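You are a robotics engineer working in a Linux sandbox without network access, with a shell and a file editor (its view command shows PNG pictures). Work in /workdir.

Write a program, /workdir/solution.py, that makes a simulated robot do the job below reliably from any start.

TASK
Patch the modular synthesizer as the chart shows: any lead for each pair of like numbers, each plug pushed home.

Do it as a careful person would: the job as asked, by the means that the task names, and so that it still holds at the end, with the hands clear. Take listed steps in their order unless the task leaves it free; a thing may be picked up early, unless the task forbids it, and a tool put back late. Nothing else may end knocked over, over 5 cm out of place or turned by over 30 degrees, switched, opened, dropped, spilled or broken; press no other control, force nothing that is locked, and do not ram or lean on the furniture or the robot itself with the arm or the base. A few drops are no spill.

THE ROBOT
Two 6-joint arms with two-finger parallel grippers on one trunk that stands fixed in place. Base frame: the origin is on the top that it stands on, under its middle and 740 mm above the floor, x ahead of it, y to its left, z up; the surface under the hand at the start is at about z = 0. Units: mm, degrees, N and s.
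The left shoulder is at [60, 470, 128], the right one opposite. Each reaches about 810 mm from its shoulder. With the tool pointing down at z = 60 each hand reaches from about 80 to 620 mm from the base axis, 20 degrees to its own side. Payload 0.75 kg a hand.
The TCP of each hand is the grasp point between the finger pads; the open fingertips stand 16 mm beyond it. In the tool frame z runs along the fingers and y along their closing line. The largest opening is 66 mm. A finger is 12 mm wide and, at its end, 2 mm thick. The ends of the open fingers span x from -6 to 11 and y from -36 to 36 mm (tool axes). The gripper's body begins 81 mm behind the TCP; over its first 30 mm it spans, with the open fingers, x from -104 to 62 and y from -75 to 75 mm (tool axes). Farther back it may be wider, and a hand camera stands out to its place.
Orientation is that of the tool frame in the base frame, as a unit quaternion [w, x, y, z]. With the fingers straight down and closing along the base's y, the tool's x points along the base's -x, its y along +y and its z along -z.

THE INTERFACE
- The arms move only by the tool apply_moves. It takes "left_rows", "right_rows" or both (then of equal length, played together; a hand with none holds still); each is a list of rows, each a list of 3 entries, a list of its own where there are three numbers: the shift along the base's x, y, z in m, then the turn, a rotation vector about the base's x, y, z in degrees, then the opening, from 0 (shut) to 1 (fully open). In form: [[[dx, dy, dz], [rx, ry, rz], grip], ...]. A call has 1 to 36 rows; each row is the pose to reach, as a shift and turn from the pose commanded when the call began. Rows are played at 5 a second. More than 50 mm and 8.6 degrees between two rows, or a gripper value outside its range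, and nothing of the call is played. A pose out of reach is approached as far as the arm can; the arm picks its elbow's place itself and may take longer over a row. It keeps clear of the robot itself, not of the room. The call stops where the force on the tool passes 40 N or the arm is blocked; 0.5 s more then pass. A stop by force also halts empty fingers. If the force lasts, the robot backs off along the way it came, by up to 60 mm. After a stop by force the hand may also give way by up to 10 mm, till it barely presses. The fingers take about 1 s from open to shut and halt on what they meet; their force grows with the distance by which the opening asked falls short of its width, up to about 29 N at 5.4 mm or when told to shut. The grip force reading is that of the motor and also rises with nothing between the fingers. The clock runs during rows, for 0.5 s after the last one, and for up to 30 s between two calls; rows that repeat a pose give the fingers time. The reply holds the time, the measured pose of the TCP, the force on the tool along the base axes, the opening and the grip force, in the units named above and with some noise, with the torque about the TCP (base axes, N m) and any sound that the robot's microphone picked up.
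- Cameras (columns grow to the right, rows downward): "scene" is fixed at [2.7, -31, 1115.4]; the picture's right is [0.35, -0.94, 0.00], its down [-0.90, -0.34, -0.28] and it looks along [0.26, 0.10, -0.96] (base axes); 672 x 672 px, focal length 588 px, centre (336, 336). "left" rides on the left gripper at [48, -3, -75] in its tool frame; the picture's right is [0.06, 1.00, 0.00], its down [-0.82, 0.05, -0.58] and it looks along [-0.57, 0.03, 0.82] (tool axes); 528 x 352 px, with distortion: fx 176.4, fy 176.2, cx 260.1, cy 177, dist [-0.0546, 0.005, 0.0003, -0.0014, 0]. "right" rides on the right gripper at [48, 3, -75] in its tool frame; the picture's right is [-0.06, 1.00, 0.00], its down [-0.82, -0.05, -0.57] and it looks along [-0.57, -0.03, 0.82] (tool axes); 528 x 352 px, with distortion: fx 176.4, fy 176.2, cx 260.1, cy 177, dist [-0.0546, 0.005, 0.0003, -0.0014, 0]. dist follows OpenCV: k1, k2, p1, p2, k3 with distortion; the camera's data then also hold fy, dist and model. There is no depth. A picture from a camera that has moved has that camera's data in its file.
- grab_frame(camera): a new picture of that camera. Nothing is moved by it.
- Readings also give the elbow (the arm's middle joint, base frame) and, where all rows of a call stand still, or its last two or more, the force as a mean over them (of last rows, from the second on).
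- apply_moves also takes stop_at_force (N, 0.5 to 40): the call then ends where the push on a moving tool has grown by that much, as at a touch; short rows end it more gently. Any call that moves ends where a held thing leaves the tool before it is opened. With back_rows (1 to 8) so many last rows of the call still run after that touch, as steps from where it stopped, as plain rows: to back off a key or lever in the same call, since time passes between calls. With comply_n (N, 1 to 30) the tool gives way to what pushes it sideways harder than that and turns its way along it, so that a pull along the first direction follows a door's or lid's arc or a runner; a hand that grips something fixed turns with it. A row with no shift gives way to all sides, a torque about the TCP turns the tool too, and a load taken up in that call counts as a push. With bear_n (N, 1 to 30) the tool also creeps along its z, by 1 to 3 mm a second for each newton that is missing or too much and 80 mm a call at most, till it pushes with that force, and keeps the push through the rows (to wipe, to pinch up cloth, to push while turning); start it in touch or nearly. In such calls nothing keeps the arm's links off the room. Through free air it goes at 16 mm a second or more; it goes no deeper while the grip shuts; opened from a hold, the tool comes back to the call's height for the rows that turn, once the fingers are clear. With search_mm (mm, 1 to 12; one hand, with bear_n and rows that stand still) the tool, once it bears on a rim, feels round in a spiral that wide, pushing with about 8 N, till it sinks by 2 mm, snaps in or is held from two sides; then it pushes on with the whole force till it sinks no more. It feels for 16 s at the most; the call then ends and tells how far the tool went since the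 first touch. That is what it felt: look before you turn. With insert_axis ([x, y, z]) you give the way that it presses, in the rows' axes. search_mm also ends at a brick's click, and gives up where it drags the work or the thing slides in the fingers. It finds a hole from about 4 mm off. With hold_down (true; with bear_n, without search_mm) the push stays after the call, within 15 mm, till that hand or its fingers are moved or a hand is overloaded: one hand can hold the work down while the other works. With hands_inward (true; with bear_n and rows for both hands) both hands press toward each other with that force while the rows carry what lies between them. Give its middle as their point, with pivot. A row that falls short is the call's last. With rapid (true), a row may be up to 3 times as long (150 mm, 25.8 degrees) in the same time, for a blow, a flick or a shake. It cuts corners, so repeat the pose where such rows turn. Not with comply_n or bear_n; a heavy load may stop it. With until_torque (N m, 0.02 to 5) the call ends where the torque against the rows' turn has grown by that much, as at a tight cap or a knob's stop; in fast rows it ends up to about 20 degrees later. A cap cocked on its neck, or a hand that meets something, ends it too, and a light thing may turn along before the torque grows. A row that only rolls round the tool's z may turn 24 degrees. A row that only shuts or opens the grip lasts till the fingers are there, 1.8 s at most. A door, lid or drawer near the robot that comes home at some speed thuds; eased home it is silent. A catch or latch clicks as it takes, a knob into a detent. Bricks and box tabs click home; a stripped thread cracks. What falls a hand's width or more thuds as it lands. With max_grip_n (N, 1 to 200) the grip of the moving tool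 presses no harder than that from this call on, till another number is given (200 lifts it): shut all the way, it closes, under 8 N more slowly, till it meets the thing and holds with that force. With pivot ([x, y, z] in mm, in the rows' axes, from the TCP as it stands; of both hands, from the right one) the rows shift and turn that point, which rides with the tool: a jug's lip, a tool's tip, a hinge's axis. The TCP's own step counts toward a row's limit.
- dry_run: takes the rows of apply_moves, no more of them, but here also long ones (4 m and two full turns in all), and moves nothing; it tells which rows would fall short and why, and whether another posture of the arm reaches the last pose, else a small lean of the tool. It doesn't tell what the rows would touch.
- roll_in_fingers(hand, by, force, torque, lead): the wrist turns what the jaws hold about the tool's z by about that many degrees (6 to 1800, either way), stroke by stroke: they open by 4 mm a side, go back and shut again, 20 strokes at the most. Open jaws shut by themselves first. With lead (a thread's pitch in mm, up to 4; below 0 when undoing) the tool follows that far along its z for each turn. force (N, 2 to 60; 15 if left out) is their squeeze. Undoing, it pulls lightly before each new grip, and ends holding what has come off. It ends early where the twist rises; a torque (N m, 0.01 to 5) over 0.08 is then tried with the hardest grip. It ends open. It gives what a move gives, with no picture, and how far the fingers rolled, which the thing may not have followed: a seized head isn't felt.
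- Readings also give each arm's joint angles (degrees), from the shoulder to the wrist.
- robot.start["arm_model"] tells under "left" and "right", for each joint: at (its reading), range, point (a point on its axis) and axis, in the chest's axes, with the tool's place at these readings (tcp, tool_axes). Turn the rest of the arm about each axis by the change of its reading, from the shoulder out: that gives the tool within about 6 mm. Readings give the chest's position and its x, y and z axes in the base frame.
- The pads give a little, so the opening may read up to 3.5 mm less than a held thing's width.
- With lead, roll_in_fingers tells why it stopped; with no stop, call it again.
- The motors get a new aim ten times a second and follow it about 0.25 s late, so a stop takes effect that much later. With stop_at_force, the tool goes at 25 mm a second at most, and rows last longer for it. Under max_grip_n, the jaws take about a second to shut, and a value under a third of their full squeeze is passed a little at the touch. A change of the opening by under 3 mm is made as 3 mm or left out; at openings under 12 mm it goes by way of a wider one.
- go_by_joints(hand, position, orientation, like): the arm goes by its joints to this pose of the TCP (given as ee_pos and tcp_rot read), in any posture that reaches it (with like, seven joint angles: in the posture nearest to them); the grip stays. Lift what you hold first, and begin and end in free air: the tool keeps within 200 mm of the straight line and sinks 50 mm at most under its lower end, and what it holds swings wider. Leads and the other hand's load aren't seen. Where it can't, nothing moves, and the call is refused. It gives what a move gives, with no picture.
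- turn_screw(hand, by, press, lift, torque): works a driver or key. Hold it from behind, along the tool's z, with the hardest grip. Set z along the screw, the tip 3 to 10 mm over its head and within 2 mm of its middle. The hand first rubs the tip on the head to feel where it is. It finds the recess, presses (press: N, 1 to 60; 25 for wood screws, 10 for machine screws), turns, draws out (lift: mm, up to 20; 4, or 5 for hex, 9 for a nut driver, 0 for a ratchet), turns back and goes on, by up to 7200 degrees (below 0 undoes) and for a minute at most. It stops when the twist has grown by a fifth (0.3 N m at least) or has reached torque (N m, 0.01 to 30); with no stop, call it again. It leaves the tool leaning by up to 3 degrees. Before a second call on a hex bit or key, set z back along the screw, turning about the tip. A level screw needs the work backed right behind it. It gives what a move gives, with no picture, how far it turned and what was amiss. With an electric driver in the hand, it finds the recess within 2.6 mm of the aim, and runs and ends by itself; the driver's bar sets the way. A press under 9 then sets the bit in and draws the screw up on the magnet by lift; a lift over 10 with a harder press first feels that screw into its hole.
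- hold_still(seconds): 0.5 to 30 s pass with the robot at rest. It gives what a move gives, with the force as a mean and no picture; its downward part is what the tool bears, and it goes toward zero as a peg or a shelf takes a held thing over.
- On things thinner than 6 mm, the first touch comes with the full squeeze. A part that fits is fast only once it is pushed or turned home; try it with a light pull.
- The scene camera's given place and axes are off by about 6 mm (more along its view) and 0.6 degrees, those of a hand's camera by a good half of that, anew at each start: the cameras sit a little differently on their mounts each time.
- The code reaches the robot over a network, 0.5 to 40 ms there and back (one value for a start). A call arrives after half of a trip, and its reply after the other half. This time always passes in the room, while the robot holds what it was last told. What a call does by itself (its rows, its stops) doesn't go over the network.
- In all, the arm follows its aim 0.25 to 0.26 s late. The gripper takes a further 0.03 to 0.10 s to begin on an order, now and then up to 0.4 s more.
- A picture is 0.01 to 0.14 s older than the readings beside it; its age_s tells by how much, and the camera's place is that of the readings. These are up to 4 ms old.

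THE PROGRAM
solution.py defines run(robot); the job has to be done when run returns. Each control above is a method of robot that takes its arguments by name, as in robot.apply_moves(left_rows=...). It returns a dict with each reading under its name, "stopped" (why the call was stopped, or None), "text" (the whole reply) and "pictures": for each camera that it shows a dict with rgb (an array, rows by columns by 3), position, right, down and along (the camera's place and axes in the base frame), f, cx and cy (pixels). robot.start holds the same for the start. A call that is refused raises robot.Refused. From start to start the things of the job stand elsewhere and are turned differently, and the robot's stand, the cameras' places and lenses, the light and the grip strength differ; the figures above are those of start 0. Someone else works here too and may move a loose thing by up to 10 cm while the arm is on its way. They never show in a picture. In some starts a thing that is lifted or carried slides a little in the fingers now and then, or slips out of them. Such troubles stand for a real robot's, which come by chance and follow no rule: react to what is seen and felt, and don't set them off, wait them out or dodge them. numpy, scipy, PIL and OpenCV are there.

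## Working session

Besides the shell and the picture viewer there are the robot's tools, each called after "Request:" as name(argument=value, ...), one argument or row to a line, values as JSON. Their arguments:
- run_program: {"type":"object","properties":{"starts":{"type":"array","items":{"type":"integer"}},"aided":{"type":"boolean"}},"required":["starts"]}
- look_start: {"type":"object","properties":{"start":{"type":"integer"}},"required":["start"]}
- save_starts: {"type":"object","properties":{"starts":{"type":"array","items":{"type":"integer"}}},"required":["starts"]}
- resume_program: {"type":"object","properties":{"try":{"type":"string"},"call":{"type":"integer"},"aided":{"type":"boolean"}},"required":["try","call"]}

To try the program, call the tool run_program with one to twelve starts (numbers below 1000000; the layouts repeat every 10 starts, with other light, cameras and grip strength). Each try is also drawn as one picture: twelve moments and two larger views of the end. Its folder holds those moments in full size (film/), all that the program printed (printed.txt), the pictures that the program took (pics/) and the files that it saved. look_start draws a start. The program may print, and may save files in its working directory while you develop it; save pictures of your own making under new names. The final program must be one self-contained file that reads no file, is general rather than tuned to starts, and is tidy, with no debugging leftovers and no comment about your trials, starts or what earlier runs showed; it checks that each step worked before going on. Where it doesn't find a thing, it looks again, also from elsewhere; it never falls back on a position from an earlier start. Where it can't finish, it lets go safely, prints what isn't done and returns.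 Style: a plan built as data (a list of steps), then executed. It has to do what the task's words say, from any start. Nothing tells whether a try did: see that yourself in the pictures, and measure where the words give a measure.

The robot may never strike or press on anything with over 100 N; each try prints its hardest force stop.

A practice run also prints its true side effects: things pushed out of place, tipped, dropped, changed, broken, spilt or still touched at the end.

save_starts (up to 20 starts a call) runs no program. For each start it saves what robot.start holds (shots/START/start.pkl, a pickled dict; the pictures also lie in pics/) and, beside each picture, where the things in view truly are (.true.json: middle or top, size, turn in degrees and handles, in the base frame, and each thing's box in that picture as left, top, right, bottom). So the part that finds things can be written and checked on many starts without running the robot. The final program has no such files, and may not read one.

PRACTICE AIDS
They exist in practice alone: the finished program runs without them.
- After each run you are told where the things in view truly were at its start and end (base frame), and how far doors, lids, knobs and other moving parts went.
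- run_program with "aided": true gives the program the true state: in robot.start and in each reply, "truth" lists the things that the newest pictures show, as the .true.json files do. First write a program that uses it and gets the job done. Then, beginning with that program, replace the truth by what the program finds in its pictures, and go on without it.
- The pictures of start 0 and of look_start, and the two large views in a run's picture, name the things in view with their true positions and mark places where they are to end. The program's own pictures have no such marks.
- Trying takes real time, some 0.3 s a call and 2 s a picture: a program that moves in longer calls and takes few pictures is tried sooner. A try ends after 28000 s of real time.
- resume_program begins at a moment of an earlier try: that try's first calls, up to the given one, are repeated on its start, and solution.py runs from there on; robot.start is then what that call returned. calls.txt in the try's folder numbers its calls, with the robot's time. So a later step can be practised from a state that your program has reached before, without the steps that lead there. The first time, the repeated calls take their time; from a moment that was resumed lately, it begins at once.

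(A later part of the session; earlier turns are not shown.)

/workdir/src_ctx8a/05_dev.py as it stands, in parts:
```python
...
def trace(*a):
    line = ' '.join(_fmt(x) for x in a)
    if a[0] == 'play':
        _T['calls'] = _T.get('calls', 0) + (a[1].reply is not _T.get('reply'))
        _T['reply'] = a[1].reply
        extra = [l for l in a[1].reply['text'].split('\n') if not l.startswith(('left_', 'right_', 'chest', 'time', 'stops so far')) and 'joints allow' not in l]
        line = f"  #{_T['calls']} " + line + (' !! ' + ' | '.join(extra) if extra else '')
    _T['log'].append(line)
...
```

```bash
cd /workdir && cat src/50_plugs.py src/60_room.py src/05_dev.py
```

```text
# ---------------------------------------------------------------- seeing plugs

# A plug is measured from the middle of its body: along it toward the tip, and across it.
BODY, RADIUS, TIP, RELIEF = 13.0, 5.0, 27.0, -23.0
CORD_RADIUS = 2.0
ON_PLUG = [[(s, t) for s in (-10, 0, 10)] for t in (0, -3.2, 3.2)] + [[(-17, 0), (-22, 0), (-28, 0)]]
OFF_PLUG = ([[(s, t) for s in (-9, 0, 9)] for t in (-8, 8)]
            + [[(-20, -6.2), (-20, 6.2), (-30, -5.5), (-30, 5.5)], [(18, -4), (18, 4), (20, 0), (25, 0), (31, 0)]])
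PATTERN = np.concatenate(ON_PLUG + OFF_PLUG)
PARTS = np.cumsum([len(part) for part in ON_PLUG + OFF_PLUG])
# The parts of its outline, as points with the way across the edge: body, pin, sleeve and both ends of the body.
OUTLINE = [[(s, side * t, *way) for s, t in part] for side in (-1, 1) for part, way in (
    ([(s, RADIUS) for s in (-11, -7, 0, 5, 7, 9, 11)], (0, 1)), ([(s, 1.8) for s in (16, 19, 22, 24)], (0, 1)),
    ([(s, 5 + s / 10) for s in (-15.5, -18, -21)], (0, 1)), ([(BODY, 3), (BODY, 3.8)], (1, 0)),
    ([(1 - BODY, 1), (1 - BODY, 3.5)], (1, 0)))]
TONE_WEIGHTS = np.float32([[1, 1, 1], [0.06, 1, 1]])    # tones are compared with their lightness, and nearly without


class Plug:
    """Where a plug is, which way it points, its colour, and how plainly it was seen."""

    def __init__(self, centre, axis, tone=None, merit=0.0):
        self.centre, self.axis, self.tone, self.merit = np.array(centre, float), unit(axis), tone, merit

    def at(self, along):
        return self.centre + self.axis * along

    def carried(self, frame):
        return Plug(frame.out(self.centre), frame.axes @ self.axis, self.tone, self.merit)


def in_sight(picture, points):
    """Whether points are in the picture and not behind the fingers."""
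    eye = picture.tool.into(picture.frame.p)
    sight = picture.tool.into(points) - eye
    crossing = eye + sight * (7 - eye[0]) / np.minimum(sight[..., :1], -1e-3)
    return picture.shows(points, 4) & ((crossing[..., 2] > 23) | (np.abs(crossing[..., 1]) < picture.width / 2 - 1))


def likeness(picture, centres, axes):
    """How much the picture looks like a plug at each of those places, and the tone that it would have."""
    across = unit(np.cross(axes, centres - picture.frame.p))
    points = centres[:, None] + axes[..., None, :] * PATTERN[:, :1] + across[:, None] * PATTERN[:, 1:]
    seen = picture.sample(points, picture.tones)
    tone = seen[:, :PARTS[2]].mean(1)
    apart = np.sqrt(np.moveaxis((seen - tone[:, None]) ** 2 @ TONE_WEIGHTS.T, 2, 0))
    contrast = np.median(apart[..., PARTS[3]:], axis=2, keepdims=True)
    same = np.exp(-((apart + 0.02) / (0.7 * contrast + 1e-3)) ** 3)
    middle, one, other, tail, left, right, neck, ahead = (part.mean(2) for part in np.split(same, PARTS[:-1], axis=2))
    merit = middle * one * other * (0.3 + 0.7 * tail) * (1 - 0.7 * left) * (1 - 0.7 * right) * (1 - neck) * (1 - ahead)
    return merit.max(0) * picture.shows(points).all(1), tone


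def cord_likeness(picture, centres, axes):
    """How much the picture looks like a piece of cord with bare table on both sides, and the tone that it would have."""
    across = unit(np.cross(axes, centres - picture.frame.p))
    pattern = grid([0, -10, -6, 6, 10], [-9, -3, 3, 9]).reshape(-1, 3)
    points = centres[:, None] + axes[..., None, :] * pattern[:, 1:2] + across[:, None] * pattern[:, :1]
    cord, table = np.split(picture.sample(points, picture.tones), [4], axis=1)
    standing_out, unrest = (norm((part - table.mean(1, keepdims=True)) * [0.15, 1, 1]) for part in (cord, table))
    merit = np.tanh((standing_out.min(1) - 1.5 * unrest.max(1)).clip(0) / 0.25)
    return merit * picture.shows(points).all(1), cord.mean(1)


def spot(picture, plane, axes, least, judge=likeness):
    """Plugs or pieces of cord with their middles on a plane (a grid of points 2 mm apart), along one of the axes."""
    image = picture.sample(plane, cv2.blur(picture.rgb, (3, 3)))
    odd = (norm(tone_of(image) - tone_of(cv2.medianBlur(image, 21))) > 0.09) & in_sight(picture, plane)
    odd &= np.cumsum(odd).reshape(odd.shape) < 30000
    if not odd.any():
        return []
    merits = np.zeros(odd.shape + (len(axes),), np.float32)
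    merits[odd] = np.array([judge(picture, plane[odd], axis)[0] for axis in axes]).T
    best = merits.max(2)
    tops = (best == ndi.maximum_filter(best, 7)) & (best > least)
    if not tops.any():
        return []
    centres, axes = plane[tops], axes[merits[tops].argmax(1)]
    merit, tone = judge(picture, centres, axes)
    return sorted(map(Plug, centres, axes, tone, merit), key=lambda plug: -plug.merit)


def rim(picture, centre, axis):
    """Points of a plug's outline as that camera sees it, and the way outward at each."""
    sight = centre - picture.frame.p
    across = unit(np.cross(axis, sight))
    points, outward = [], []
    for sign in (-1, 1):
        for along, radius in [(s, RADIUS) for s in (-10, -6, -2, 2, 6, 10)] + [(-18, 3.1), (-21, 2.8)]:
            points.append(centre + axis * along + across * sign * radius)
            outward.append(across * sign)
        for end, t in ((1, 2.6), (1, 3.6), (-1, 4.2)):
            view = unit(sight + axis * end * BODY) @ axis
            bulge = np.sqrt((RADIUS ** 2 - t ** 2) * view ** 2 / (1 - view ** 2))
            points.append(centre + axis * end * (BODY + bulge) + across * sign * t)
            outward.append(axis * end)
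    return np.array(points), np.array(outward)


def fit_plug(pictures, plug, fixed=(0, 0, 0), straightness=(1.0, 1.0, 1.0)):
    """The plug, moved till its outline fits the pictures, but not along the fixed direction; weights tie its axis."""
    steps = np.arange(-3, 3.01, 0.2)
    x = np.zeros(6)
    for reach in (2.5, 1.5, 1.0):
        edges = []
        for picture in pictures:
            centre, axis = plug.centre + x[:3], unit(plug.axis + x[3:])
            points, outward = rim(picture, centre, axis)
            seen = picture.sample(points[:, None] + outward[:, None] * steps[:, None], picture.tones, cv2.INTER_CUBIC)
            apart = norm(seen - likeness(picture, centre[None], axis)[1])
            slope = ndi.gaussian_filter1d(apart, 1.5, axis=1, order=1).clip(0) ** 3 * np.exp(-(steps / reach) ** 4)
            shift = (slope @ steps) / (slope.sum(1) + 1e-12)
            strength = np.cbrt(slope.sum(1))
            edges.append((unit(points + outward * shift[:, None] - picture.frame.p),
                          np.minimum(strength / (np.median(strength) + 1e-9), 1)))

        def residuals(y):
            parts = [0.02 * y[:3], 10 * np.atleast_2d(fixed) @ y[:3], y[3:] * straightness]
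            for picture, (rays, weights) in zip(pictures, edges):
                points, outward = rim(picture, plug.centre + y[:3], unit(plug.axis + y[3:]))
                parts.append(((unit(points - picture.frame.p) - rays) * outward).sum(1) * picture.lens[0, 0] * weights)
            return np.concatenate(parts)

        x = least_squares(residuals, x, loss='soft_l1', f_scale=0.3, x_scale=[1] * 3 + [0.05] * 3, ftol=1e-3).x
    centre, axis = plug.centre + x[:3], unit(plug.axis + x[3:])
    merits, tones = zip(*[likeness(picture, centre[None], axis) for picture in pictures])
    return Plug(centre, axis, tones[-1][0], float(np.mean(merits)))


def lying_plugs(picture, plane, least):
    """The plugs that lie level on a plane."""
    spotted = spot(picture, plane, level(np.arange(0, 360, 12.0)), 0.6 * least)[:14]
    plugs = [fit_plug([picture], plug, UP, (1, 1, 100)) for plug in spotted]
    return [p for p in plugs if p.merit > least and in_sight(picture, np.array([p.at(TIP), p.at(RELIEF)])).all()]


def lying_cords(picture, plane, least):
    """The pieces of cord that lie free on a plane."""
    return spot(picture, plane - (RADIUS - CORD_RADIUS) * UP, level(np.arange(0, 180, 10.0)), least, cord_likeness)


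def hanging_plugs(picture, near, tone, reach, scales):
    """What looks like a plug of about that tone, hanging within reach of a place, at some multiples of its distance."""
    def alike(plug):
        plug.merit *= np.exp(-(norm((plug.tone - tone)[1:]) / (0.4 + 0.5 * norm(tone[1:]))) ** 2 - 2 * (1 + plug.axis[2]))
        return plug

    eye = picture.frame.p
    ahead = unit((near - eye) * [1, 1, 0])
    across = np.cross(UP, ahead)
    axes = unit(np.tan(np.radians(np.arange(-56, 57, 7)))[:, None] * across - UP)
    upright = grid(*[np.arange(-reach, reach + 1, 2.0)] * 2) @ np.array([UP, across, ahead])
    spotted = [alike(plug) for scale in scales for plug in spot(picture, eye + scale * (near - eye) + upright, axes, 0.05)]
    spotted.sort(key=lambda plug: -plug.merit)
    return [alike(fit_plug([picture], plug, straightness=(8, 8, 8))) for plug in spotted[:3 * len(scales)]]


def triangulate(eyes, plugs):
    """A hanging plug from views that tell neither its distance nor its lean along the line of sight.

    Its merit is lowered as far as the views disagree, with each other and with the size that it has in each.
    """
    sights = np.array([plug.centre for plug in plugs]) - eyes
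    rays = unit(sights)
    across = np.eye(3) - rays[:, None] * rays[..., None]
    centre = np.linalg.lstsq(across.sum(0), np.einsum('nij,nj->i', across, eyes), rcond=None)[0]
    normals = unit(np.cross(rays, [plug.axis for plug in plugs]))
    lean = np.linalg.solve(normals[:, :2].T @ normals[:, :2] + 0.005 * np.eye(2), normals[:, :2].T @ normals[:, 2])
    misfits = np.r_[norm(np.cross(rays, centre - eyes)) / 3, np.log(norm(sights) / norm(centre - eyes)) / 0.2]
    merit = np.sqrt(np.prod([plug.merit for plug in plugs])) * np.exp(-misfits @ misfits)
    return Plug(centre, np.r_[lean, -1], plugs[-1].tone, merit)


def locate_hanging(series, near, tone):
    """The plug that hangs about there, or None, and how far it swings; from two places, each with pictures of one swing."""
    def worth(pair):
        plug = triangulate(eyes, pair)
        return plug.merit * np.exp(-norm((plug.centre - near) / [75, 75, 55]) ** 2)

    eyes = np.array([pictures[0].frame.p for pictures in series])
    candidates = [hanging_plugs(pictures[0], near, tone, 60, 1.13 ** np.arange(-3, 3)) for pictures in series]
    pair = max(itertools.product(*candidates), key=worth, default=None)
    trace('hanging', *([worth(pair), pair[0].merit, pair[1].merit] if pair else []))    #DEV
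    if pair is None or worth(pair) < 0.08:
        return None, np.inf
    means, swing = [], 0
    for eye, first, pictures in zip(eyes, pair, series):
        seen = [first] + [max(hanging_plugs(picture, first.centre, first.tone, 10, [1]), key=lambda plug: plug.merit, default=None)
                          for picture in pictures[1:]]
        if not all(plug and plug.merit > 0.35 * first.merit for plug in seen):
            return None, np.inf
        places = eye + unit([plug.centre - eye for plug in seen]) * norm(first.centre - eye)
        means.append(Plug(places.mean(0), np.mean([plug.axis for plug in seen], axis=0), first.tone, first.merit))
        swing = max(swing, norm(places - places.mean(0)).max())
    return triangulate(eyes, means), swing


def match_held(picture, plug, reach, pivot, lean):
    """A held plug, where the picture's edges best follow its outline; all in the holder's frame.

    It is sought within reach along and across itself, and turned by up to lean degrees about the pivot.
    """
    along, out, angle = (v.reshape(-1, 1) for v in np.meshgrid(*[np.arange(-r, r + 0.1, step) for r, step
                                                                 in zip((*reach, lean), (0.5, 0.5, 2))]))
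    axes = turn(angle * pivot) @ plug.axis
    centres = plug.centre + along * axes + out * np.cross(plug.axis, pivot)
    across = unit(np.cross(axes, centres - picture.frame.p))
    points, outward = np.split(np.concatenate(OUTLINE), 2, axis=1)

    def contrast(way):
        one, other = (picture.sample(centres[:, None] + axes[:, None] * p[:, :1] + across[:, None] * p[:, 1:], picture.tones)
                      for p in (points - way, points + way))
        return norm(one - other)

    steep, even = contrast(outward), contrast(outward[:, ::-1])
    edges = steep ** 2 / (steep ** 2 + 12 * even ** 2 + 0.05 ** 2)
    parts = np.split(edges, np.cumsum([len(part) for part in OUTLINE[:-1]]), axis=1)
    merits = np.mean([np.sqrt(part.mean(1)) for part in parts], axis=0) - ((along / 50) ** 2 + (out / 50) ** 2 + (angle / 90) ** 2)[:, 0]
    weights = np.exp((merits - merits.max()) / 0.01)
    return Plug(weights @ centres / weights.sum(), weights @ axes, plug.tone, merits.max())


def clutter(picture, plug):
    """How much of the room that the fingers need on both sides of a lying plug is taken up by other things."""
    frame = Frame(plug.centre, spin(2, bearing(plug.axis)))
    ground = np.median(picture.sample(frame.out(grid(np.arange(-30, 31, 3.0), np.arange(-30, 31, 3.0))), picture.tones), axis=(0, 1))
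    room = picture.sample(frame.out(grid(np.arange(-10, 12.0), np.r_[-13:-7.0, 8:14.0])), picture.tones)
    return float((norm((room - ground)[..., 1:]) > 0.17).mean())


# ---------------------------------------------------------------- keeping clear

def box_points(low, high):
    """Points all over the faces of a box."""
    spans = [np.linspace(a, b, int((b - a) / 18) + 2) for a, b in zip(low, high)]
    points = np.array(list(itertools.product(*spans)))
    return points[((points == low) | (points == high)).any(1)]


# Fingers, rails, motor and the two camera brackets, in the tool's frame.
HAND = np.vstack([box_points((-4, -16, -2), (9, 16, 10)), box_points((-9, -38, -30), (12, 38, -20)),
                  box_points((-14, -62, -65), (14, 62, -45)), box_points((-30, -75, -115), (30, 75, -78)),
                  box_points((-35, -35, -235), (35, 35, -115)), box_points((-104, -26, -135), (-30, 26, -90)),
                  box_points((30, -15, -95), (63, 15, -62))])


def off_case(panel, points):
    """How far points are, at least, from the synthesizer with its knobs."""
    x, y, z = np.moveaxis(panel.into(points), -1, 0)
    return np.max([x - CASE_BACK, CASE_FRONT - x, np.abs(y) - CASE_HALF_WIDTH, z - np.where(x > 45, 18, 4)], axis=0)


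def off_chart(chart, points):
    """How far points are, at least, from the chart with its stand."""
    x, y, z = np.moveaxis(chart.into(points), -1, 0)
    return np.max([x - CHART_LENGTH, np.abs(y) - CHART_HALF_WIDTH, z], axis=0)


def on_open_table(place):
    """Whether a place is well away from the walls, and off the feet of the robot's pole and arms."""
    x, y = place[0], abs(place[1])
    return x < 650 and y < 440 and np.hypot(x, y) > 60 and (x > 165 or y < 360)
import pickle, time, sys
_T = {'log': [], 'pics': [], 'notes': {}, 't0': time.time()}
def _fmt(a):
    import numpy as np
    if hasattr(a, 'side') and hasattr(a, 'reply'):
        return f"{a.side} t={a.reply['time']:.1f} at {np.round(a.station(),1).tolist()} F {a.force.tolist()} w {a.width}"
    if isinstance(a, np.ndarray): return str(np.round(a, 2).tolist())
    if isinstance(a, (float, np.floating)): return f'{a:.2f}'
    return str(a)
def trace(*a):
    line = ' '.join(_fmt(x) for x in a)
    if a[0] == 'play':
        _T['calls'] = _T.get('calls', 0) + (a[1].reply is not _T.get('reply'))
        _T['reply'] = a[1].reply
        extra = [l for l in a[1].reply['text'].split('\n') if not l.startswith(('left_', 'right_', 'chest', 'time', 'stops so far')) and 'joints allow' not in l]
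        line = f"  #{_T['calls']} " + line + (' !! ' + ' | '.join(extra) if extra else '')
    _T['log'].append(line)
def keep(picture, arm):
    import copy
    _T['calls'] = _T.get('calls', 0) + 1
    picture.n = len(_T['pics'])
    _T['pics'].append(dict(rgb=picture.rgb, lens=picture.lens, dist=picture.dist, p=picture.frame.p, axes=picture.frame.axes, q=picture.q, side=picture.side,
        width=picture.width, raw=(picture.raw.p, picture.raw.axes), tool=(arm.pose.p, arm.pose.axes), who=sys._getframe(2).f_code.co_name, call=_T['calls'], truth=_T.get('truth')))
    _T['log'].append(f"  #{_T['calls']} pic {picture.n} {picture.side} {_T['pics'][-1]['who']}")
def note(k, v):
    _T['notes'].setdefault(k, []).append(v)
def dump():
    import cv2
    open('trace.txt', 'w').write('\n'.join(_T['log']) + '\n')
    pics = [dict(p, rgb=cv2.imencode('.png', p['rgb'])[1]) for p in _T['pics']]
    pickle.dump(dict(pics=pics, notes=_T['notes']), open('log.pkl', 'wb'))
def _pack(x):
    import numpy as np
    n = type(x).__name__
    if n == 'Arm': return ('@arm', x.side)
    if n in ('Frame', 'Plug'): return ('@' + n, _pack(x.__dict__))
    if isinstance(x, np.ndarray): return ('@arr', x.tolist(), str(x.dtype))
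    if isinstance(x, dict): return ('@dict', [(_pack(k), _pack(v)) for k, v in x.items()])
    if isinstance(x, (list, tuple, set)): return ('@' + n, [_pack(v) for v in x])
    return x.item() if isinstance(x, np.generic) else x
def _unpack(x, job):
    import numpy as np
    if not isinstance(x, tuple): return x
    k = x[0][1:]
    if k == 'arm': return job.arms[x[1]]
    if k in ('Frame', 'Plug'):
        o = globals()[k].__new__(globals()[k]); o.__dict__.update(_unpack(x[1], job)); return o
    if k == 'arr': return np.array(x[1], x[2])
    if k == 'dict': return {_unpack(a, job): _unpack(b, job) for a, b in x[1]}
    return {'list': list, 'tuple': tuple, 'set': set}[k](_unpack(v, job) for v in x[1])
def snap(job, label):
    d = {k: v for k, v in job.__dict__.items() if k not in ('robot', 'arms', 'sightings') and not callable(v)}
    arms = {s: (a.model.errors, a.command, a.opening) for s, a in job.arms.items()}
    note('snap', (_T.get('calls', 0), label, _pack((d, arms))))
    trace('SNAP', _T.get('calls', 0), label)
def restore(robot):
    robot.start = {**robot.start, **_START}
    job = Job(robot)
    d, arms = _unpack(_SNAP[2], job)
    job.__dict__.update(d)
    for s, (e, c, o) in arms.items():
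        job.arms[s].model.errors, job.arms[s].command, job.arms[s].opening = e, c, o
    _T['calls'] = _SNAP[0]
    return job
def note_start(robot):
    import numpy as np
    def plain(x):
        return {k: plain(v) for k, v in x.items()} if isinstance(x, dict) else np.asarray(x).tolist()
    st = robot.start
    note('start', {'arm_model': plain(st['arm_model']), 'pictures': {s: plain(dict(st['pictures'][s], rgb=[[[0, 0, 0]]])) for s in ('left', 'right')}})
def watch(job, n=3):
    if not _T.get('watch'): return
    out = []
    for i in range(n):
        r = job.robot.hold_still(seconds=0.85); _T['calls'] += 1
        out.append([t['centre'] for t in r['truth'] if 'plug' in t['name'] and t['centre'][2] > 90])
    trace('watch', out)
def scene(job):
    job.robot.grab_frame(camera='scene'); _T['calls'] += 1
def truly(plug, arm=None):
    import numpy as np
    truth = arm.reply.get('truth') if arm else _T.get('truth')
    near = [t for t in truth or [] if 'plug' in t['name'] and np.linalg.norm(t['centre'] - plug.at(2)) < 20]
    return 'T ' + ' '.join(f"{t['name'][:3]} {np.round(t['centre'] - plug.at(2)).astype(int).tolist()} z{t['centre'][2]:.0f} tilt {t.get('tilt')}/{np.degrees(np.arccos(-plug.axis[2])):.0f}" for t in near) if near else ''
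```

```bash
cd /workdir && cat src/10_geometry.py src/20_arm.py
```

```text
import collections
import copy
import functools
import itertools
import time

import cv2
import numpy as np
from scipy import ndimage as ndi
from scipy.optimize import least_squares
from scipy.spatial.transform import Rotation

SIDES = {'left': 1, 'right': -1}
UP = np.array([0.0, 0.0, 1.0])


class Setback(Exception):
    """A step did not work."""


# ---------------------------------------------------------------- geometry

def unit(v):
    v = np.asarray(v, float)
    return v / np.maximum(np.linalg.norm(v, axis=-1, keepdims=True), 1e-9)


def norm(v):
    return np.linalg.norm(v, axis=-1)


def wrap(degrees):
    return (degrees + 180) % 360 - 180


def bearing(v):
    return np.degrees(np.arctan2(v[..., 1], v[..., 0]))


def level(degrees):
    """The level unit vector with that bearing."""
    return spin(2, degrees)[..., 0]


def spin(axis, degrees):
    """Rotation matrices about axis 0, 1 or 2."""
    a = np.radians(degrees)
    i, j = (axis + 1) % 3, (axis + 2) % 3
    m = np.zeros(np.shape(a) + (3, 3))
    m[..., axis, axis] = 1
    m[..., i, i] = m[..., j, j] = np.cos(a)
    m[..., j, i] = np.sin(a)
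    m[..., i, j] = -m[..., j, i]
    return m


def turn(vector):
    return Rotation.from_rotvec(vector, degrees=True).as_matrix()


def turn_vector(matrix):
    return Rotation.from_matrix(matrix).as_rotvec(degrees=True)


def attitude(heading, tilt, bank=0.0):
    """Tool axes: the fingers lean by tilt from straight down toward the heading; the camera is on the other side."""
    return spin(2, heading) @ spin(0, bank) @ spin(1, 180 - np.asarray(tilt))


def angles_of(axes):
    """Heading, tilt and bank of tool axes."""
    heading, bank, pitch = Rotation.from_matrix(axes).as_euler('ZXY', degrees=True)
    return np.array([heading, wrap(180 - pitch), bank])


def grid(xs, ys, z=0.0):
    x, y = np.meshgrid(xs, ys, indexing='ij')
    return np.dstack([x, y, np.full(x.shape, z)])


def peak(score):
    """Place (between the samples) and height of a map's maximum; None if that lies on the border."""
    i, j = np.unravel_index(score.argmax(), score.shape)
    if not (0 < i < score.shape[0] - 1 and 0 < j < score.shape[1] - 1):
        return None
    shift = [0.5 * (a - c) / min(a - 2 * b + c, -1e-9) for a, b, c in (score[i - 1:i + 2, j], score[i, j - 1:j + 2])]
    return np.array([i, j]) + shift, score[i, j]


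def tone_of(rgb):
    """A colour as lightness and two hues, such that light and shade count for little."""
    return np.log(np.asarray(rgb, np.float32) + 18) @ np.float32([[0.2, 0.7, 0.4], [0.2, -0.7, 0.4], [0.2, 0, -0.8]])


class Frame:
    """A place with axes; or a stack of them."""

    def __init__(self, p, axes):
        self.p, self.axes = np.array(p, float), np.array(axes, float)

    def out(self, points):
        return np.asarray(points, float) @ self.axes.T + self.p

    def into(self, points):
        return (np.asarray(points, float) - self.p) @ self.axes

    def __matmul__(self, other):
        return Frame(self.p + self.axes @ other.p, self.axes @ other.axes)

    def inverse(self):
        return Frame(-self.p @ self.axes, self.axes.T)

    def shifted(self, by):
        return Frame(self.p + by, self.axes)


def pose_at(station):
    """The tool's pose at a station: x, y, z, heading, tilt and bank."""
    station = np.asarray(station, float)
    return Frame(station[..., :3], attitude(*station[..., 3:].T))


def station_for(place, point, heading, tilt, bank=0.0):
    """The station that puts a point of the tool at a place."""
    return np.r_[place - attitude(heading, tilt, bank) @ point, heading, tilt, bank]


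class Picture:
    """A picture with its lens and the place of its camera."""

    def __init__(self, data):
        self.rgb = np.asarray(data['rgb'])
        u, _, vt = np.linalg.svd(np.array([data['right'], data['down'], data['along']], float).T)
        self.frame = Frame(data['position'], u @ vt)
        self.lens = np.array([[data['f'], 0, data['cx']], [0, data.get('fy', data['f']), data['cy']], [0, 0, 1.0]])
        self.dist = np.array(data.get('dist', np.zeros(5)), float)

    def placed(self, frame):
        other = copy.copy(self)
        other.frame = frame
        return other

    def image_of(self, local):
        """Pixels of points given in the camera's own axes."""
        z = np.maximum(local[..., 2], 1e-3)
        x, y = local[..., 0] / z, local[..., 1] / z
        k1, k2, p1, p2, k3 = self.dist
        r = x * x + y * y
        g = 1 + r * (k1 + r * (k2 + r * k3))
        u = x * g + 2 * p1 * x * y + p2 * (r + 2 * x * x)
        v = y * g + p1 * (r + 2 * y * y) + 2 * p2 * x * y
        return np.stack([u * self.lens[0, 0] + self.lens[0, 2], v * self.lens[1, 1] + self.lens[1, 2]], -1)

    def pixel(self, points):
        return self.image_of(self.frame.into(points))

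    def shows(self, points, margin=1):
        uv = self.pixel(points)
        return ((uv > margin) & (uv < np.array(self.rgb.shape[1::-1]) - 1 - margin)).all(-1)

    def ray(self, uv):
        uv = np.asarray(uv, float)
        flat = cv2.undistortPointsIter(uv.reshape(-1, 1, 2), self.lens, self.dist, None, None, (3, 40, 1e-6))[:, 0]
        return unit(np.c_[flat, np.ones(len(flat))] @ self.frame.axes.T).reshape(uv.shape[:-1] + (3,))

    def on_level(self, uv, z):
        d = self.ray(uv)
        return self.frame.p + d * ((z - self.frame.p[2]) / d[..., 2:3])

    def sample(self, points, image=None, how=cv2.INTER_LINEAR):
        """What the picture, or an image of its size, shows at a two-dimensional array of points."""
        uv = np.clip(self.pixel(points), -1e4, 1e4).astype(np.float32)
        return cv2.remap(self.rgb if image is None else image, uv[..., 0], uv[..., 1], how)

    def tones(self):
        """The picture in tones."""
        return tone_of(cv2.GaussianBlur(self.rgb.astype(np.float32), (0, 0), 0.6))


# ---------------------------------------------------------------- the arms

FULL_OPENING = 66.0
FRICTION = np.array([0.19, 0.58, 0.43, 0.10, 0.10, 0.25])    # degrees by which each joint trails its command
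SAG = np.array([0.0, 0.14, 0.15, 0.45, 0.2, 0.0])            # degrees that each motor gives for each N m
FLEX = np.array([0.0, 0.02, -0.05, -0.17, -0.14, 0.0])       # the same between motor and link
GIVE = np.array([0.64, 0.28, 0.26, 0.98, 0.5, 1.0])          # degrees of command that raise 1 N m against a stop
MASSES = (0.8, 0.85, 0.85)                                   # upper arm, forearm and hand, kg
ROOM = 85.0                                                  # how far an upper arm may lean out toward the walls
STILL = 0.05                                                 # a joint that turns less counts as standing
SHOULDER, WRIST = 1, [3, 4]
ERROR_SIZES = np.array([3, 1, 1, 5, 4, 4] + [4] * 3 + [0.5] * 3 + [2, 2, 1] + [0.3, 0.3, 0.1], float)


class Model:
    """An arm's kinematics, as its motors tell them and as they truly are.

    errors holds what is found by looking: six joint offsets, and shift and turn of the camera and of the base.
    """

    def __init__(self, start, side):
        model = start['arm_model'][side]
        points = np.array(model['point'], float)
        self.shoulder = points[1] + np.round(start['chest position'])
        self.sign = float(np.sign(model['axis'][0][2]))
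        upper = spin(2, -self.sign * model['at'][0]) @ (points[3] - points[1])
        self.upper = norm(upper)
        self.crank = np.degrees(np.arctan2(upper[0], upper[2])) - model['at'][1]
        self.fore = norm(points[5] - points[3])
        self.hand = norm(model['tcp'] - points[5])
        self.limits = np.delete(np.array(model['range'], float), 2, axis=0).T + [[4], [-4]]
        self.limits[0, [2, 4]] = self.crank + 18, 9.0    # neither elbow nor wrist quite straight
        self.errors = np.zeros(len(ERROR_SIZES))
        self.mount = self.forward(np.delete(model['at'], 2)).inverse() @ Picture(start['pictures'][side]).frame

    def links(self, q):
        """Axes after each joint, and the places of elbow, wrist and TCP."""
        axes, now = [], np.eye(3)
        for j, (axis, sign) in enumerate(zip((2, 1, 1, 2, 1, 2), (self.sign, 1, 1, self.sign, 1, self.sign))):
            now = now @ spin(axis, sign * q[..., j])
            axes.append(now)
        elbow = self.shoulder + axes[1] @ spin(1, self.crank)[:, 2] * self.upper
        wrist = elbow + axes[2][..., 2] * self.fore
        return axes, elbow, wrist, wrist + now[..., 2] * self.hand

    def forward(self, q):
        axes, _, _, tcp = self.links(q)
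        return Frame(tcp, axes[-1])

    def load(self, q):
        """The torque of the arm's weight on each joint."""
        axes, elbow, wrist, tcp = self.links(q)
        centres = (0.3 * self.shoulder + 0.7 * elbow, 0.45 * elbow + 0.55 * wrist, 0.48 * wrist + 0.52 * tcp)
        joints = ((1, 0, self.shoulder, axes[1][..., 1]), (2, 1, elbow, axes[2][..., 1]),
                  (3, 2, wrist, self.sign * axes[3][..., 2]), (4, 2, wrist, axes[4][..., 1]))
        torque = np.zeros(q.shape)
        for j, first, at, axis in joints:
            lever = sum(m * (c - at) for m, c in zip(MASSES[first:], centres[first:])) * 9.81e-3
            torque[..., j] = lever[..., 0] * axis[..., 1] - lever[..., 1] * axis[..., 0]
        return torque

    def inverse(self, pose):
        """Joint angles for a pose; not numbers where it is too far."""
        w = pose.p - pose.axes[..., 2] * self.hand - self.shoulder
        d = np.where(norm(w) < self.upper + self.fore, np.maximum(norm(w), 30), np.nan)
        bend = np.degrees(np.arccos((d * d - self.upper ** 2 - self.fore ** 2) / (2 * self.upper * self.fore)))
        lift = np.degrees(np.arctan2(norm(w[..., :2]), w[..., 2])
                          - np.arccos((d * d + self.upper ** 2 - self.fore ** 2) / (2 * d * self.upper)))
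        m = np.swapaxes(spin(2, bearing(w)) @ spin(1, lift + bend), -1, -2) @ pose.axes
        return np.stack([self.sign * bearing(w), lift - self.crank, bend + self.crank, self.sign * bearing(m[..., 2]),
                         np.degrees(np.arccos(np.clip(m[..., 2, 2], -1, 1))),
                         self.sign * np.degrees(np.arctan2(m[..., 2, 1], -m[..., 2, 0]))], -1)

    def base(self):
        axes, foot = turn(self.errors[15:18]), self.shoulder * [1, 1, 0]
        return Frame(foot + self.errors[12:15] - axes @ foot, axes)

    def true_pose(self, q):
        pose, base = self.forward(q + self.errors[:6] + FLEX * self.load(q)), self.base()
        return Frame(base.out(pose.p), base.axes @ pose.axes)

    def joints_for(self, pose):
        """The readings at which the tool truly has that pose."""
        base = self.base()
        q = self.inverse(Frame(base.into(pose.p), base.axes.T @ pose.axes)) - self.errors[:6]
        return q - FLEX * self.load(q)

    def camera(self):
        """The camera in the tool's frame."""
        return Frame(self.mount.p + self.errors[6:9], turn(self.errors[9:12]) @ self.mount.axes)

    def margins(self, q):
        """How far joint angles are within their limits, and the upper arm within the room that it has."""
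        lean = self.links(q)[0][1][..., 1, 2:] * self.upper * np.sign(self.shoulder[1])
        return np.concatenate([q - self.limits[0], self.limits[1] - q, (ROOM - lean) / 5], -1)

    def admits(self, pose):
        return bool((self.margins(self.joints_for(pose)) > 0).all())

    def is_easy(self, pose):
        """Whether the arm takes that pose with its wrist well bent, and off the pole at the robot's middle."""
        q = self.joints_for(pose)
        _, _, wrist, _ = self.links(q)
        return self.margins(q).min() > 1 and q[..., 4].min() > 25 and norm(wrist[..., :2]).min() > 38

    def allows(self, q):
        """Whether a path of joint angles stays within the limits, or at least gets no further beyond them."""
        margins = self.margins(q)
        return bool((margins > np.fmin(margins[0] - 1, 0)).all())

    def levers(self, q, point):
        """The torque on each joint for each newton along x, y and z at a point of the tool."""
        poses = self.forward(q + np.vstack([np.zeros(6), 0.01 * np.eye(6)]))
        places = poses.p + poses.axes @ point
        return (places[1:] - places[0]) / np.radians(0.01) / 1000


class Arm:
    """Moves one arm to true poses, making up for the sag and the friction of its joints."""

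    def __init__(self, robot, side):
        self.robot, self.side, self.sense = robot, side, SIDES[side]
        self.model = Model(robot.start, side)
        self.read(robot.start)
        self.command = self.resting(self.q)
        self.opening = self.width

    def read(self, reply):
        """Take in a reply; the finely read TCP sharpens the coarsely read joint angles."""
        self.reply = reply
        q = np.delete(np.array(reply[self.side + '_joint angles'], float), 2)
        places = self.model.forward(q + np.vstack([np.zeros(6), 0.01 * np.eye(6)])).p
        slope = (places[1:] - places[0]) / 0.01
        self.q = q + slope @ np.linalg.solve(slope.T @ slope + np.eye(3), reply[self.side + '_ee_pos'] - places[0])
        self.width = float(reply[self.side + '_grip_width'])
        self.force = np.array(reply.get(self.side + '_mean force', reply[self.side + '_force']), float)

    @property
    def pose(self):
        return self.model.true_pose(self.q)

    def rows(self, commands):
        now, then = self.model.forward(self.command), self.model.forward(np.array(commands))
        grip = float(np.clip(self.opening / FULL_OPENING, 0, 1))
        turns = turn_vector(then.axes @ now.axes.T)
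        return {self.side + '_rows': [[((p - now.p) / 1000).tolist(), w.tolist(), grip] for p, w in zip(then.p, turns)]}

    def played(self, reply, lag):
        """Take in the reply to a move. A joint that has moved freely trails its command by the lag that was meant."""
        before = self.q
        self.read(reply)
        rest = self.resting(self.q)
        trace('play', self, self.command - rest)    #DEV
        if reply['stopped']:
            self.command = rest
        elif lag is not None:
            standing = np.abs(self.q - before) < STILL
            self.command = rest + np.where(standing, np.clip(self.command - rest, -FRICTION, FRICTION), lag)

    def play(self, commands, lag=None):
        perform({self: commands}, {self: lag})

    def strides(self, commands):
        """How long each step between commands is, in rows."""
        poses = self.model.forward(commands)
        turns = turn_vector(poses.axes[1:] @ np.swapaxes(poses.axes[:-1], 1, 2))
        return np.maximum(norm(np.diff(poses.p, axis=0)) / 49, norm(turns) / 8.4)

    def resting(self, q):
        """The command under which the joints would stand at q if they had no friction."""
        return q - SAG * self.model.load(q)

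    def lags(self, path):
        """How far the command has to lead, for each step of a path of joint angles."""
        lags = [np.clip(self.command - self.resting(self.q), -FRICTION, FRICTION)]
        for step in np.diff(path, axis=0):
            lags.append(lags[-1] + (FRICTION * np.sign(step) - lags[-1]) * np.minimum(np.abs(step) / STILL, 1))
        return np.array(lags[1:])

    def row_counts(self, stations, pace=1.0):
        """How many rows each leg between stations takes."""
        legs = np.diff(np.array(stations, float), axis=0)
        turns = np.fmin(np.abs(np.diff(self.model.joints_for(pose_at(stations)), axis=0)).max(1), 95)
        return np.ceil(np.max([norm(legs[:, :3]) / 36, norm(legs[:, 3:]) / 6.5, turns / 20], axis=0) / pace + 1e-6).astype(int)

    def route(self, stations, counts=None):
        """Joint angles, row by row, through stations (x, y, z, heading, tilt, bank); None if the arm can't.

        The hand goes straight where it can; elsewhere the joints turn evenly.
        """
        counts = self.row_counts(stations) if counts is None else counts
        path = self.model.joints_for(pose_at(stations[:1]))
        for a, b, n in zip(stations, stations[1:], counts):
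            straight = self.model.joints_for(pose_at(np.linspace(a, b, n + 1)))
            for leg in (straight, np.linspace(straight[0], straight[-1], n + 1)):
                if (self.model.allows(np.vstack([path[:1], leg])) and np.abs(np.diff(leg, axis=0)).max() < 25
                        and self.model.true_pose(leg).p[:, 2].min() > min(a[2], b[2]) - 15):
                    path = np.vstack([path, leg[1:]])
                    break
            else:
                return None
        return path

    def station(self, pose=None):
        """A pose as a station. Headings are counted within half a turn of the way that the arm points."""
        pose = self.pose if pose is None else pose
        angles = angles_of(pose.axes)
        outward = bearing(pose.p - pose.axes[:, 2] * self.model.hand - self.model.shoulder)
        return np.r_[pose.p, outward + wrap(angles[0] - outward), angles[1:]]

    def reaches(self, *stations):
        return self.route([self.station(), *stations]) is not None

    def may(self, *stations):
        """Whether the robot, which keeps clear of itself, would go all the way."""
        q = self.resting(self.route([self.station(), *stations]))
        reply = self.robot.dry_run(**self.rows(q[::-(len(q) // 12 + 1)][::-1]))
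        _T['calls'] += 1    #DEV
        return 'fall short' not in reply['text']

    def go(self, *stations, **manner):
        travel({self: stations}, **manner)

    def settle(self, station, within):
        """Go gently to a station, and again if the hand comes to rest too far off it."""
        for _ in range(4):
            self.go(station, pace=0.5, rest=2)
            trace('settle', self.pose.p - station[:3])    #DEV
            if norm(self.pose.p - station[:3]) < within:
                break

    def nudge(self, step):
        """Turn some joints a little; the others are left where their friction holds them best."""
        lag = FRICTION * np.sign(step)
        self.play([self.resting(self.q + step) + lag] * 2, lag)

    def slopes(self, point):
        """How far a point of the tool truly moves for each degree of each joint."""
        poses = self.model.true_pose(self.q + np.vstack([np.zeros(6), 0.01 * np.eye(6)]))
        places = poses.p + poses.axes @ point
        return (places[1:] - places[0]) / 0.01

    def landing(self, point, height):
        """Where a point of the tool comes to that height if the shoulder alone lowers it."""
        here, way = self.pose.out(point), self.slopes(point)[SHOULDER]
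        return here + way * (height - here[2]) / way[2]

    def swing(self, point, up):
        """The turn of the joints by which the shoulder alone lifts a point of the tool that much."""
        return np.eye(6)[SHOULDER] * up / self.slopes(point)[SHOULDER, 2]

    def lower(self, point, by):
        self.nudge(self.swing(point, -by))

    def feel_down(self, point, lowest, force):
        """Lower a point of the tool bit by bit, till it is that low or bears with that force."""
        for _ in range(9):
            if self.pose.out(point)[2] < lowest or self.force[2] > force:
                break
            self.lower(point, 1.8)

    def take_aim(self, point, target, clearance, within):
        """Turn the wrist till a point of the tool, when lowered, will land on the target."""
        for _ in range(7):
            miss = self.landing(point, target[2]) - target
            trace('aim', miss[:2], self.pose.out(point)[2] - target[2])    #DEV
            if norm(miss) < within:
                break
            slopes, step = self.slopes(point), np.zeros(6)
            shifts = (slopes[WRIST] - np.outer(slopes[WRIST, 2] / slopes[SHOULDER, 2], slopes[SHOULDER]))[:, :2]
            step[WRIST] = -np.linalg.solve(shifts @ shifts.T + 0.1 * np.eye(2), shifts @ miss[:2])
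            short = target[2] + clearance - (self.pose.out(point) + step @ slopes)[2]
            step[SHOULDER] = (short + 1.5) / slopes[SHOULDER, 2] if short > 0 else 0
            self.nudge(step)

    def press(self, pose, point, forces):
        """Held up at about that pose, bear through a point of the tool on what holds it, with a force for each row."""
        q = self.model.joints_for(pose)
        self.play(self.resting(q) + GIVE * (forces @ self.model.levers(q, point).T))

    def grip(self, opening):
        """Ease the joints and move the fingers."""
        self.opening = opening
        self.play([self.resting(self.q)] * 2)

    def look(self):
        """A new picture from this hand, placed where the camera truly is."""
        reply = self.robot.grab_frame(camera=self.side)
        _T['truth'] = reply.get('truth')    #DEV
        picture = Picture(reply['pictures'][self.side])
        picture.q, picture.side, picture.width, picture.tool = self.q, self.side, self.width, self.pose
        picture.raw = picture.frame    #DEV
        picture.frame = self.pose @ self.model.camera()
        keep(picture, self)    #DEV
        return picture


def perform(commands, lags):
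    """Play equally many joint commands for each arm, in as many rows and calls as that takes."""
    paths = {arm: np.vstack([arm.command, own]) for arm, own in commands.items()}
    while (splits := np.max([arm.strides(path) for arm, path in paths.items()], axis=0).astype(int) + 1).max() > 1:
        paths = {arm: np.vstack([path[0]] + [np.linspace(a, b, n + 1)[1:] for a, b, n in zip(path, path[1:], splits)])
                 for arm, path in paths.items()}
    for part in np.array_split(1 + np.arange(len(splits)), (len(splits) + 35) // 36):
        rows = {name: value for arm, path in paths.items() for name, value in arm.rows(path[part]).items()}
        reply = next(iter(paths)).robot.apply_moves(**rows)
        for arm, path in paths.items():
            arm.command = path[part[-1]]
        if reply['stopped']:
            break
    for arm in paths:
        arm.played(reply, lags[arm])
    return reply


def travel(ways, pace=1.0, rest=0):
    """Move arms through free air together, each through its own stations."""
    ways = {arm: [arm.station(), *stations] for arm, stations in ways.items()}
    counts = np.max([arm.row_counts(stations, pace) for arm, stations in ways.items()], axis=0)
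    commands, lags = {}, {}
    for arm, stations in ways.items():
        q = arm.route(stations, counts)
        if q is None:
            trace('no route', arm.side, np.array(stations))    #DEV
            raise Setback(f'the {arm.side} arm does not reach')
        q = np.pad(q, ((0, rest), (0, 0)), 'edge')
        lead = arm.lags(q)
        commands[arm], lags[arm] = arm.resting(q[1:]) + lead, lead[-1]
    reply = perform(commands, lags)
    if reply['stopped'] or any(norm(stations[-1][:3] - arm.pose.p) > 30 for arm, stations in ways.items()):
        raise Setback('an arm was held up')
```

```bash
cd /workdir && cat > dev/t74.py <<'E'
import re,glob,sys,numpy as np
rows={0:[],1:[]}
for d in sorted(sum([glob.glob(f'runs/{a}*') for a in sys.argv[1:]],[])):
    k=0
    for l in open(d+'/trace.txt') if glob.glob(d+'/trace.txt') else open(glob.glob(d+'/*/trace.txt')[0]):
        if l.startswith('SNAP') and 'done' in l: k=0
        if l.startswith('aside'):
            m=re.findall(r'\[[^\]]*\]',l); off=eval(m[1]); sl=np.median(eval(m[2]))
            if k<2: rows[k].append([*off,sl])
            k+=1
for k,r in rows.items():
    r=np.array(r); print(k,len(r)); print(np.percentile(r,[0,1,5,25,50,75,95,99,100],axis=0).T.round(1))
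E
python3 dev/t74.py 044 046; python3 dev/t74.py 042 043; cat /tmp/bash_jobs.1000/a155d1857071/stdout | tail -14
```

```text
0 199
[[ 2.8  3.3  3.8  4.6  5.   5.7  6.9  8.4  9.3]
 [-6.3 -5.  -3.6 -2.2 -1.4 -0.6  0.2  1.2  1.4]
 [46.9 48.7 51.3 52.2 53.  53.8 56.3 58.7 62. ]]
1 199
[[-3.1 -2.6 -1.7  0.3  1.6  3.   6.4  8.4 10. ]
 [-5.6 -3.7 -2.1 -0.7  0.3  1.4  3.   4.4  5.4]
 [46.5 49.6 51.  52.6 54.  55.4 57.  58.4 58.7]]
044_start55/asideright[0.68,0.64,0.64][7.89,-3.79][62.25,61.99,60.99][-1.89,-1.47,-0.45]
044_start77/asideright[0.75,0.7,0.7][8.89,-1.42][52.38,52.52,52.77][5.9,4.98,5.68]
046_start82/asideleft[0.72,0.69,0.66][9.29,-0.42][55.14,54.19,54.72][-1.79,-0.65,-0.96]
046_start87/asideright[0.76,0.67,0.69][10.0,0.65][53.84,52.51,53.31][7.5,7.59,7.39]
046_start89/asideright[0.71,0.67,0.72][8.55,-2.22][53.73,54.35,55.35][0.06,-0.24,-0.4]
046_start89/asideright[0.57,0.67,0.64][3.75,-4.5][61.93,59.67,61.13][-5.73,-4.33,-5.41]
2Traceback (most recent call last):
  File "/workdir/dev/t74.py", line 8, in <module>
    m=re.findall(r'\[[^\]]*\]',l); off=eval(m[1]); sl=np.median(eval(m[2]))
                                            ~^^^
IndexError: list index out of range
```

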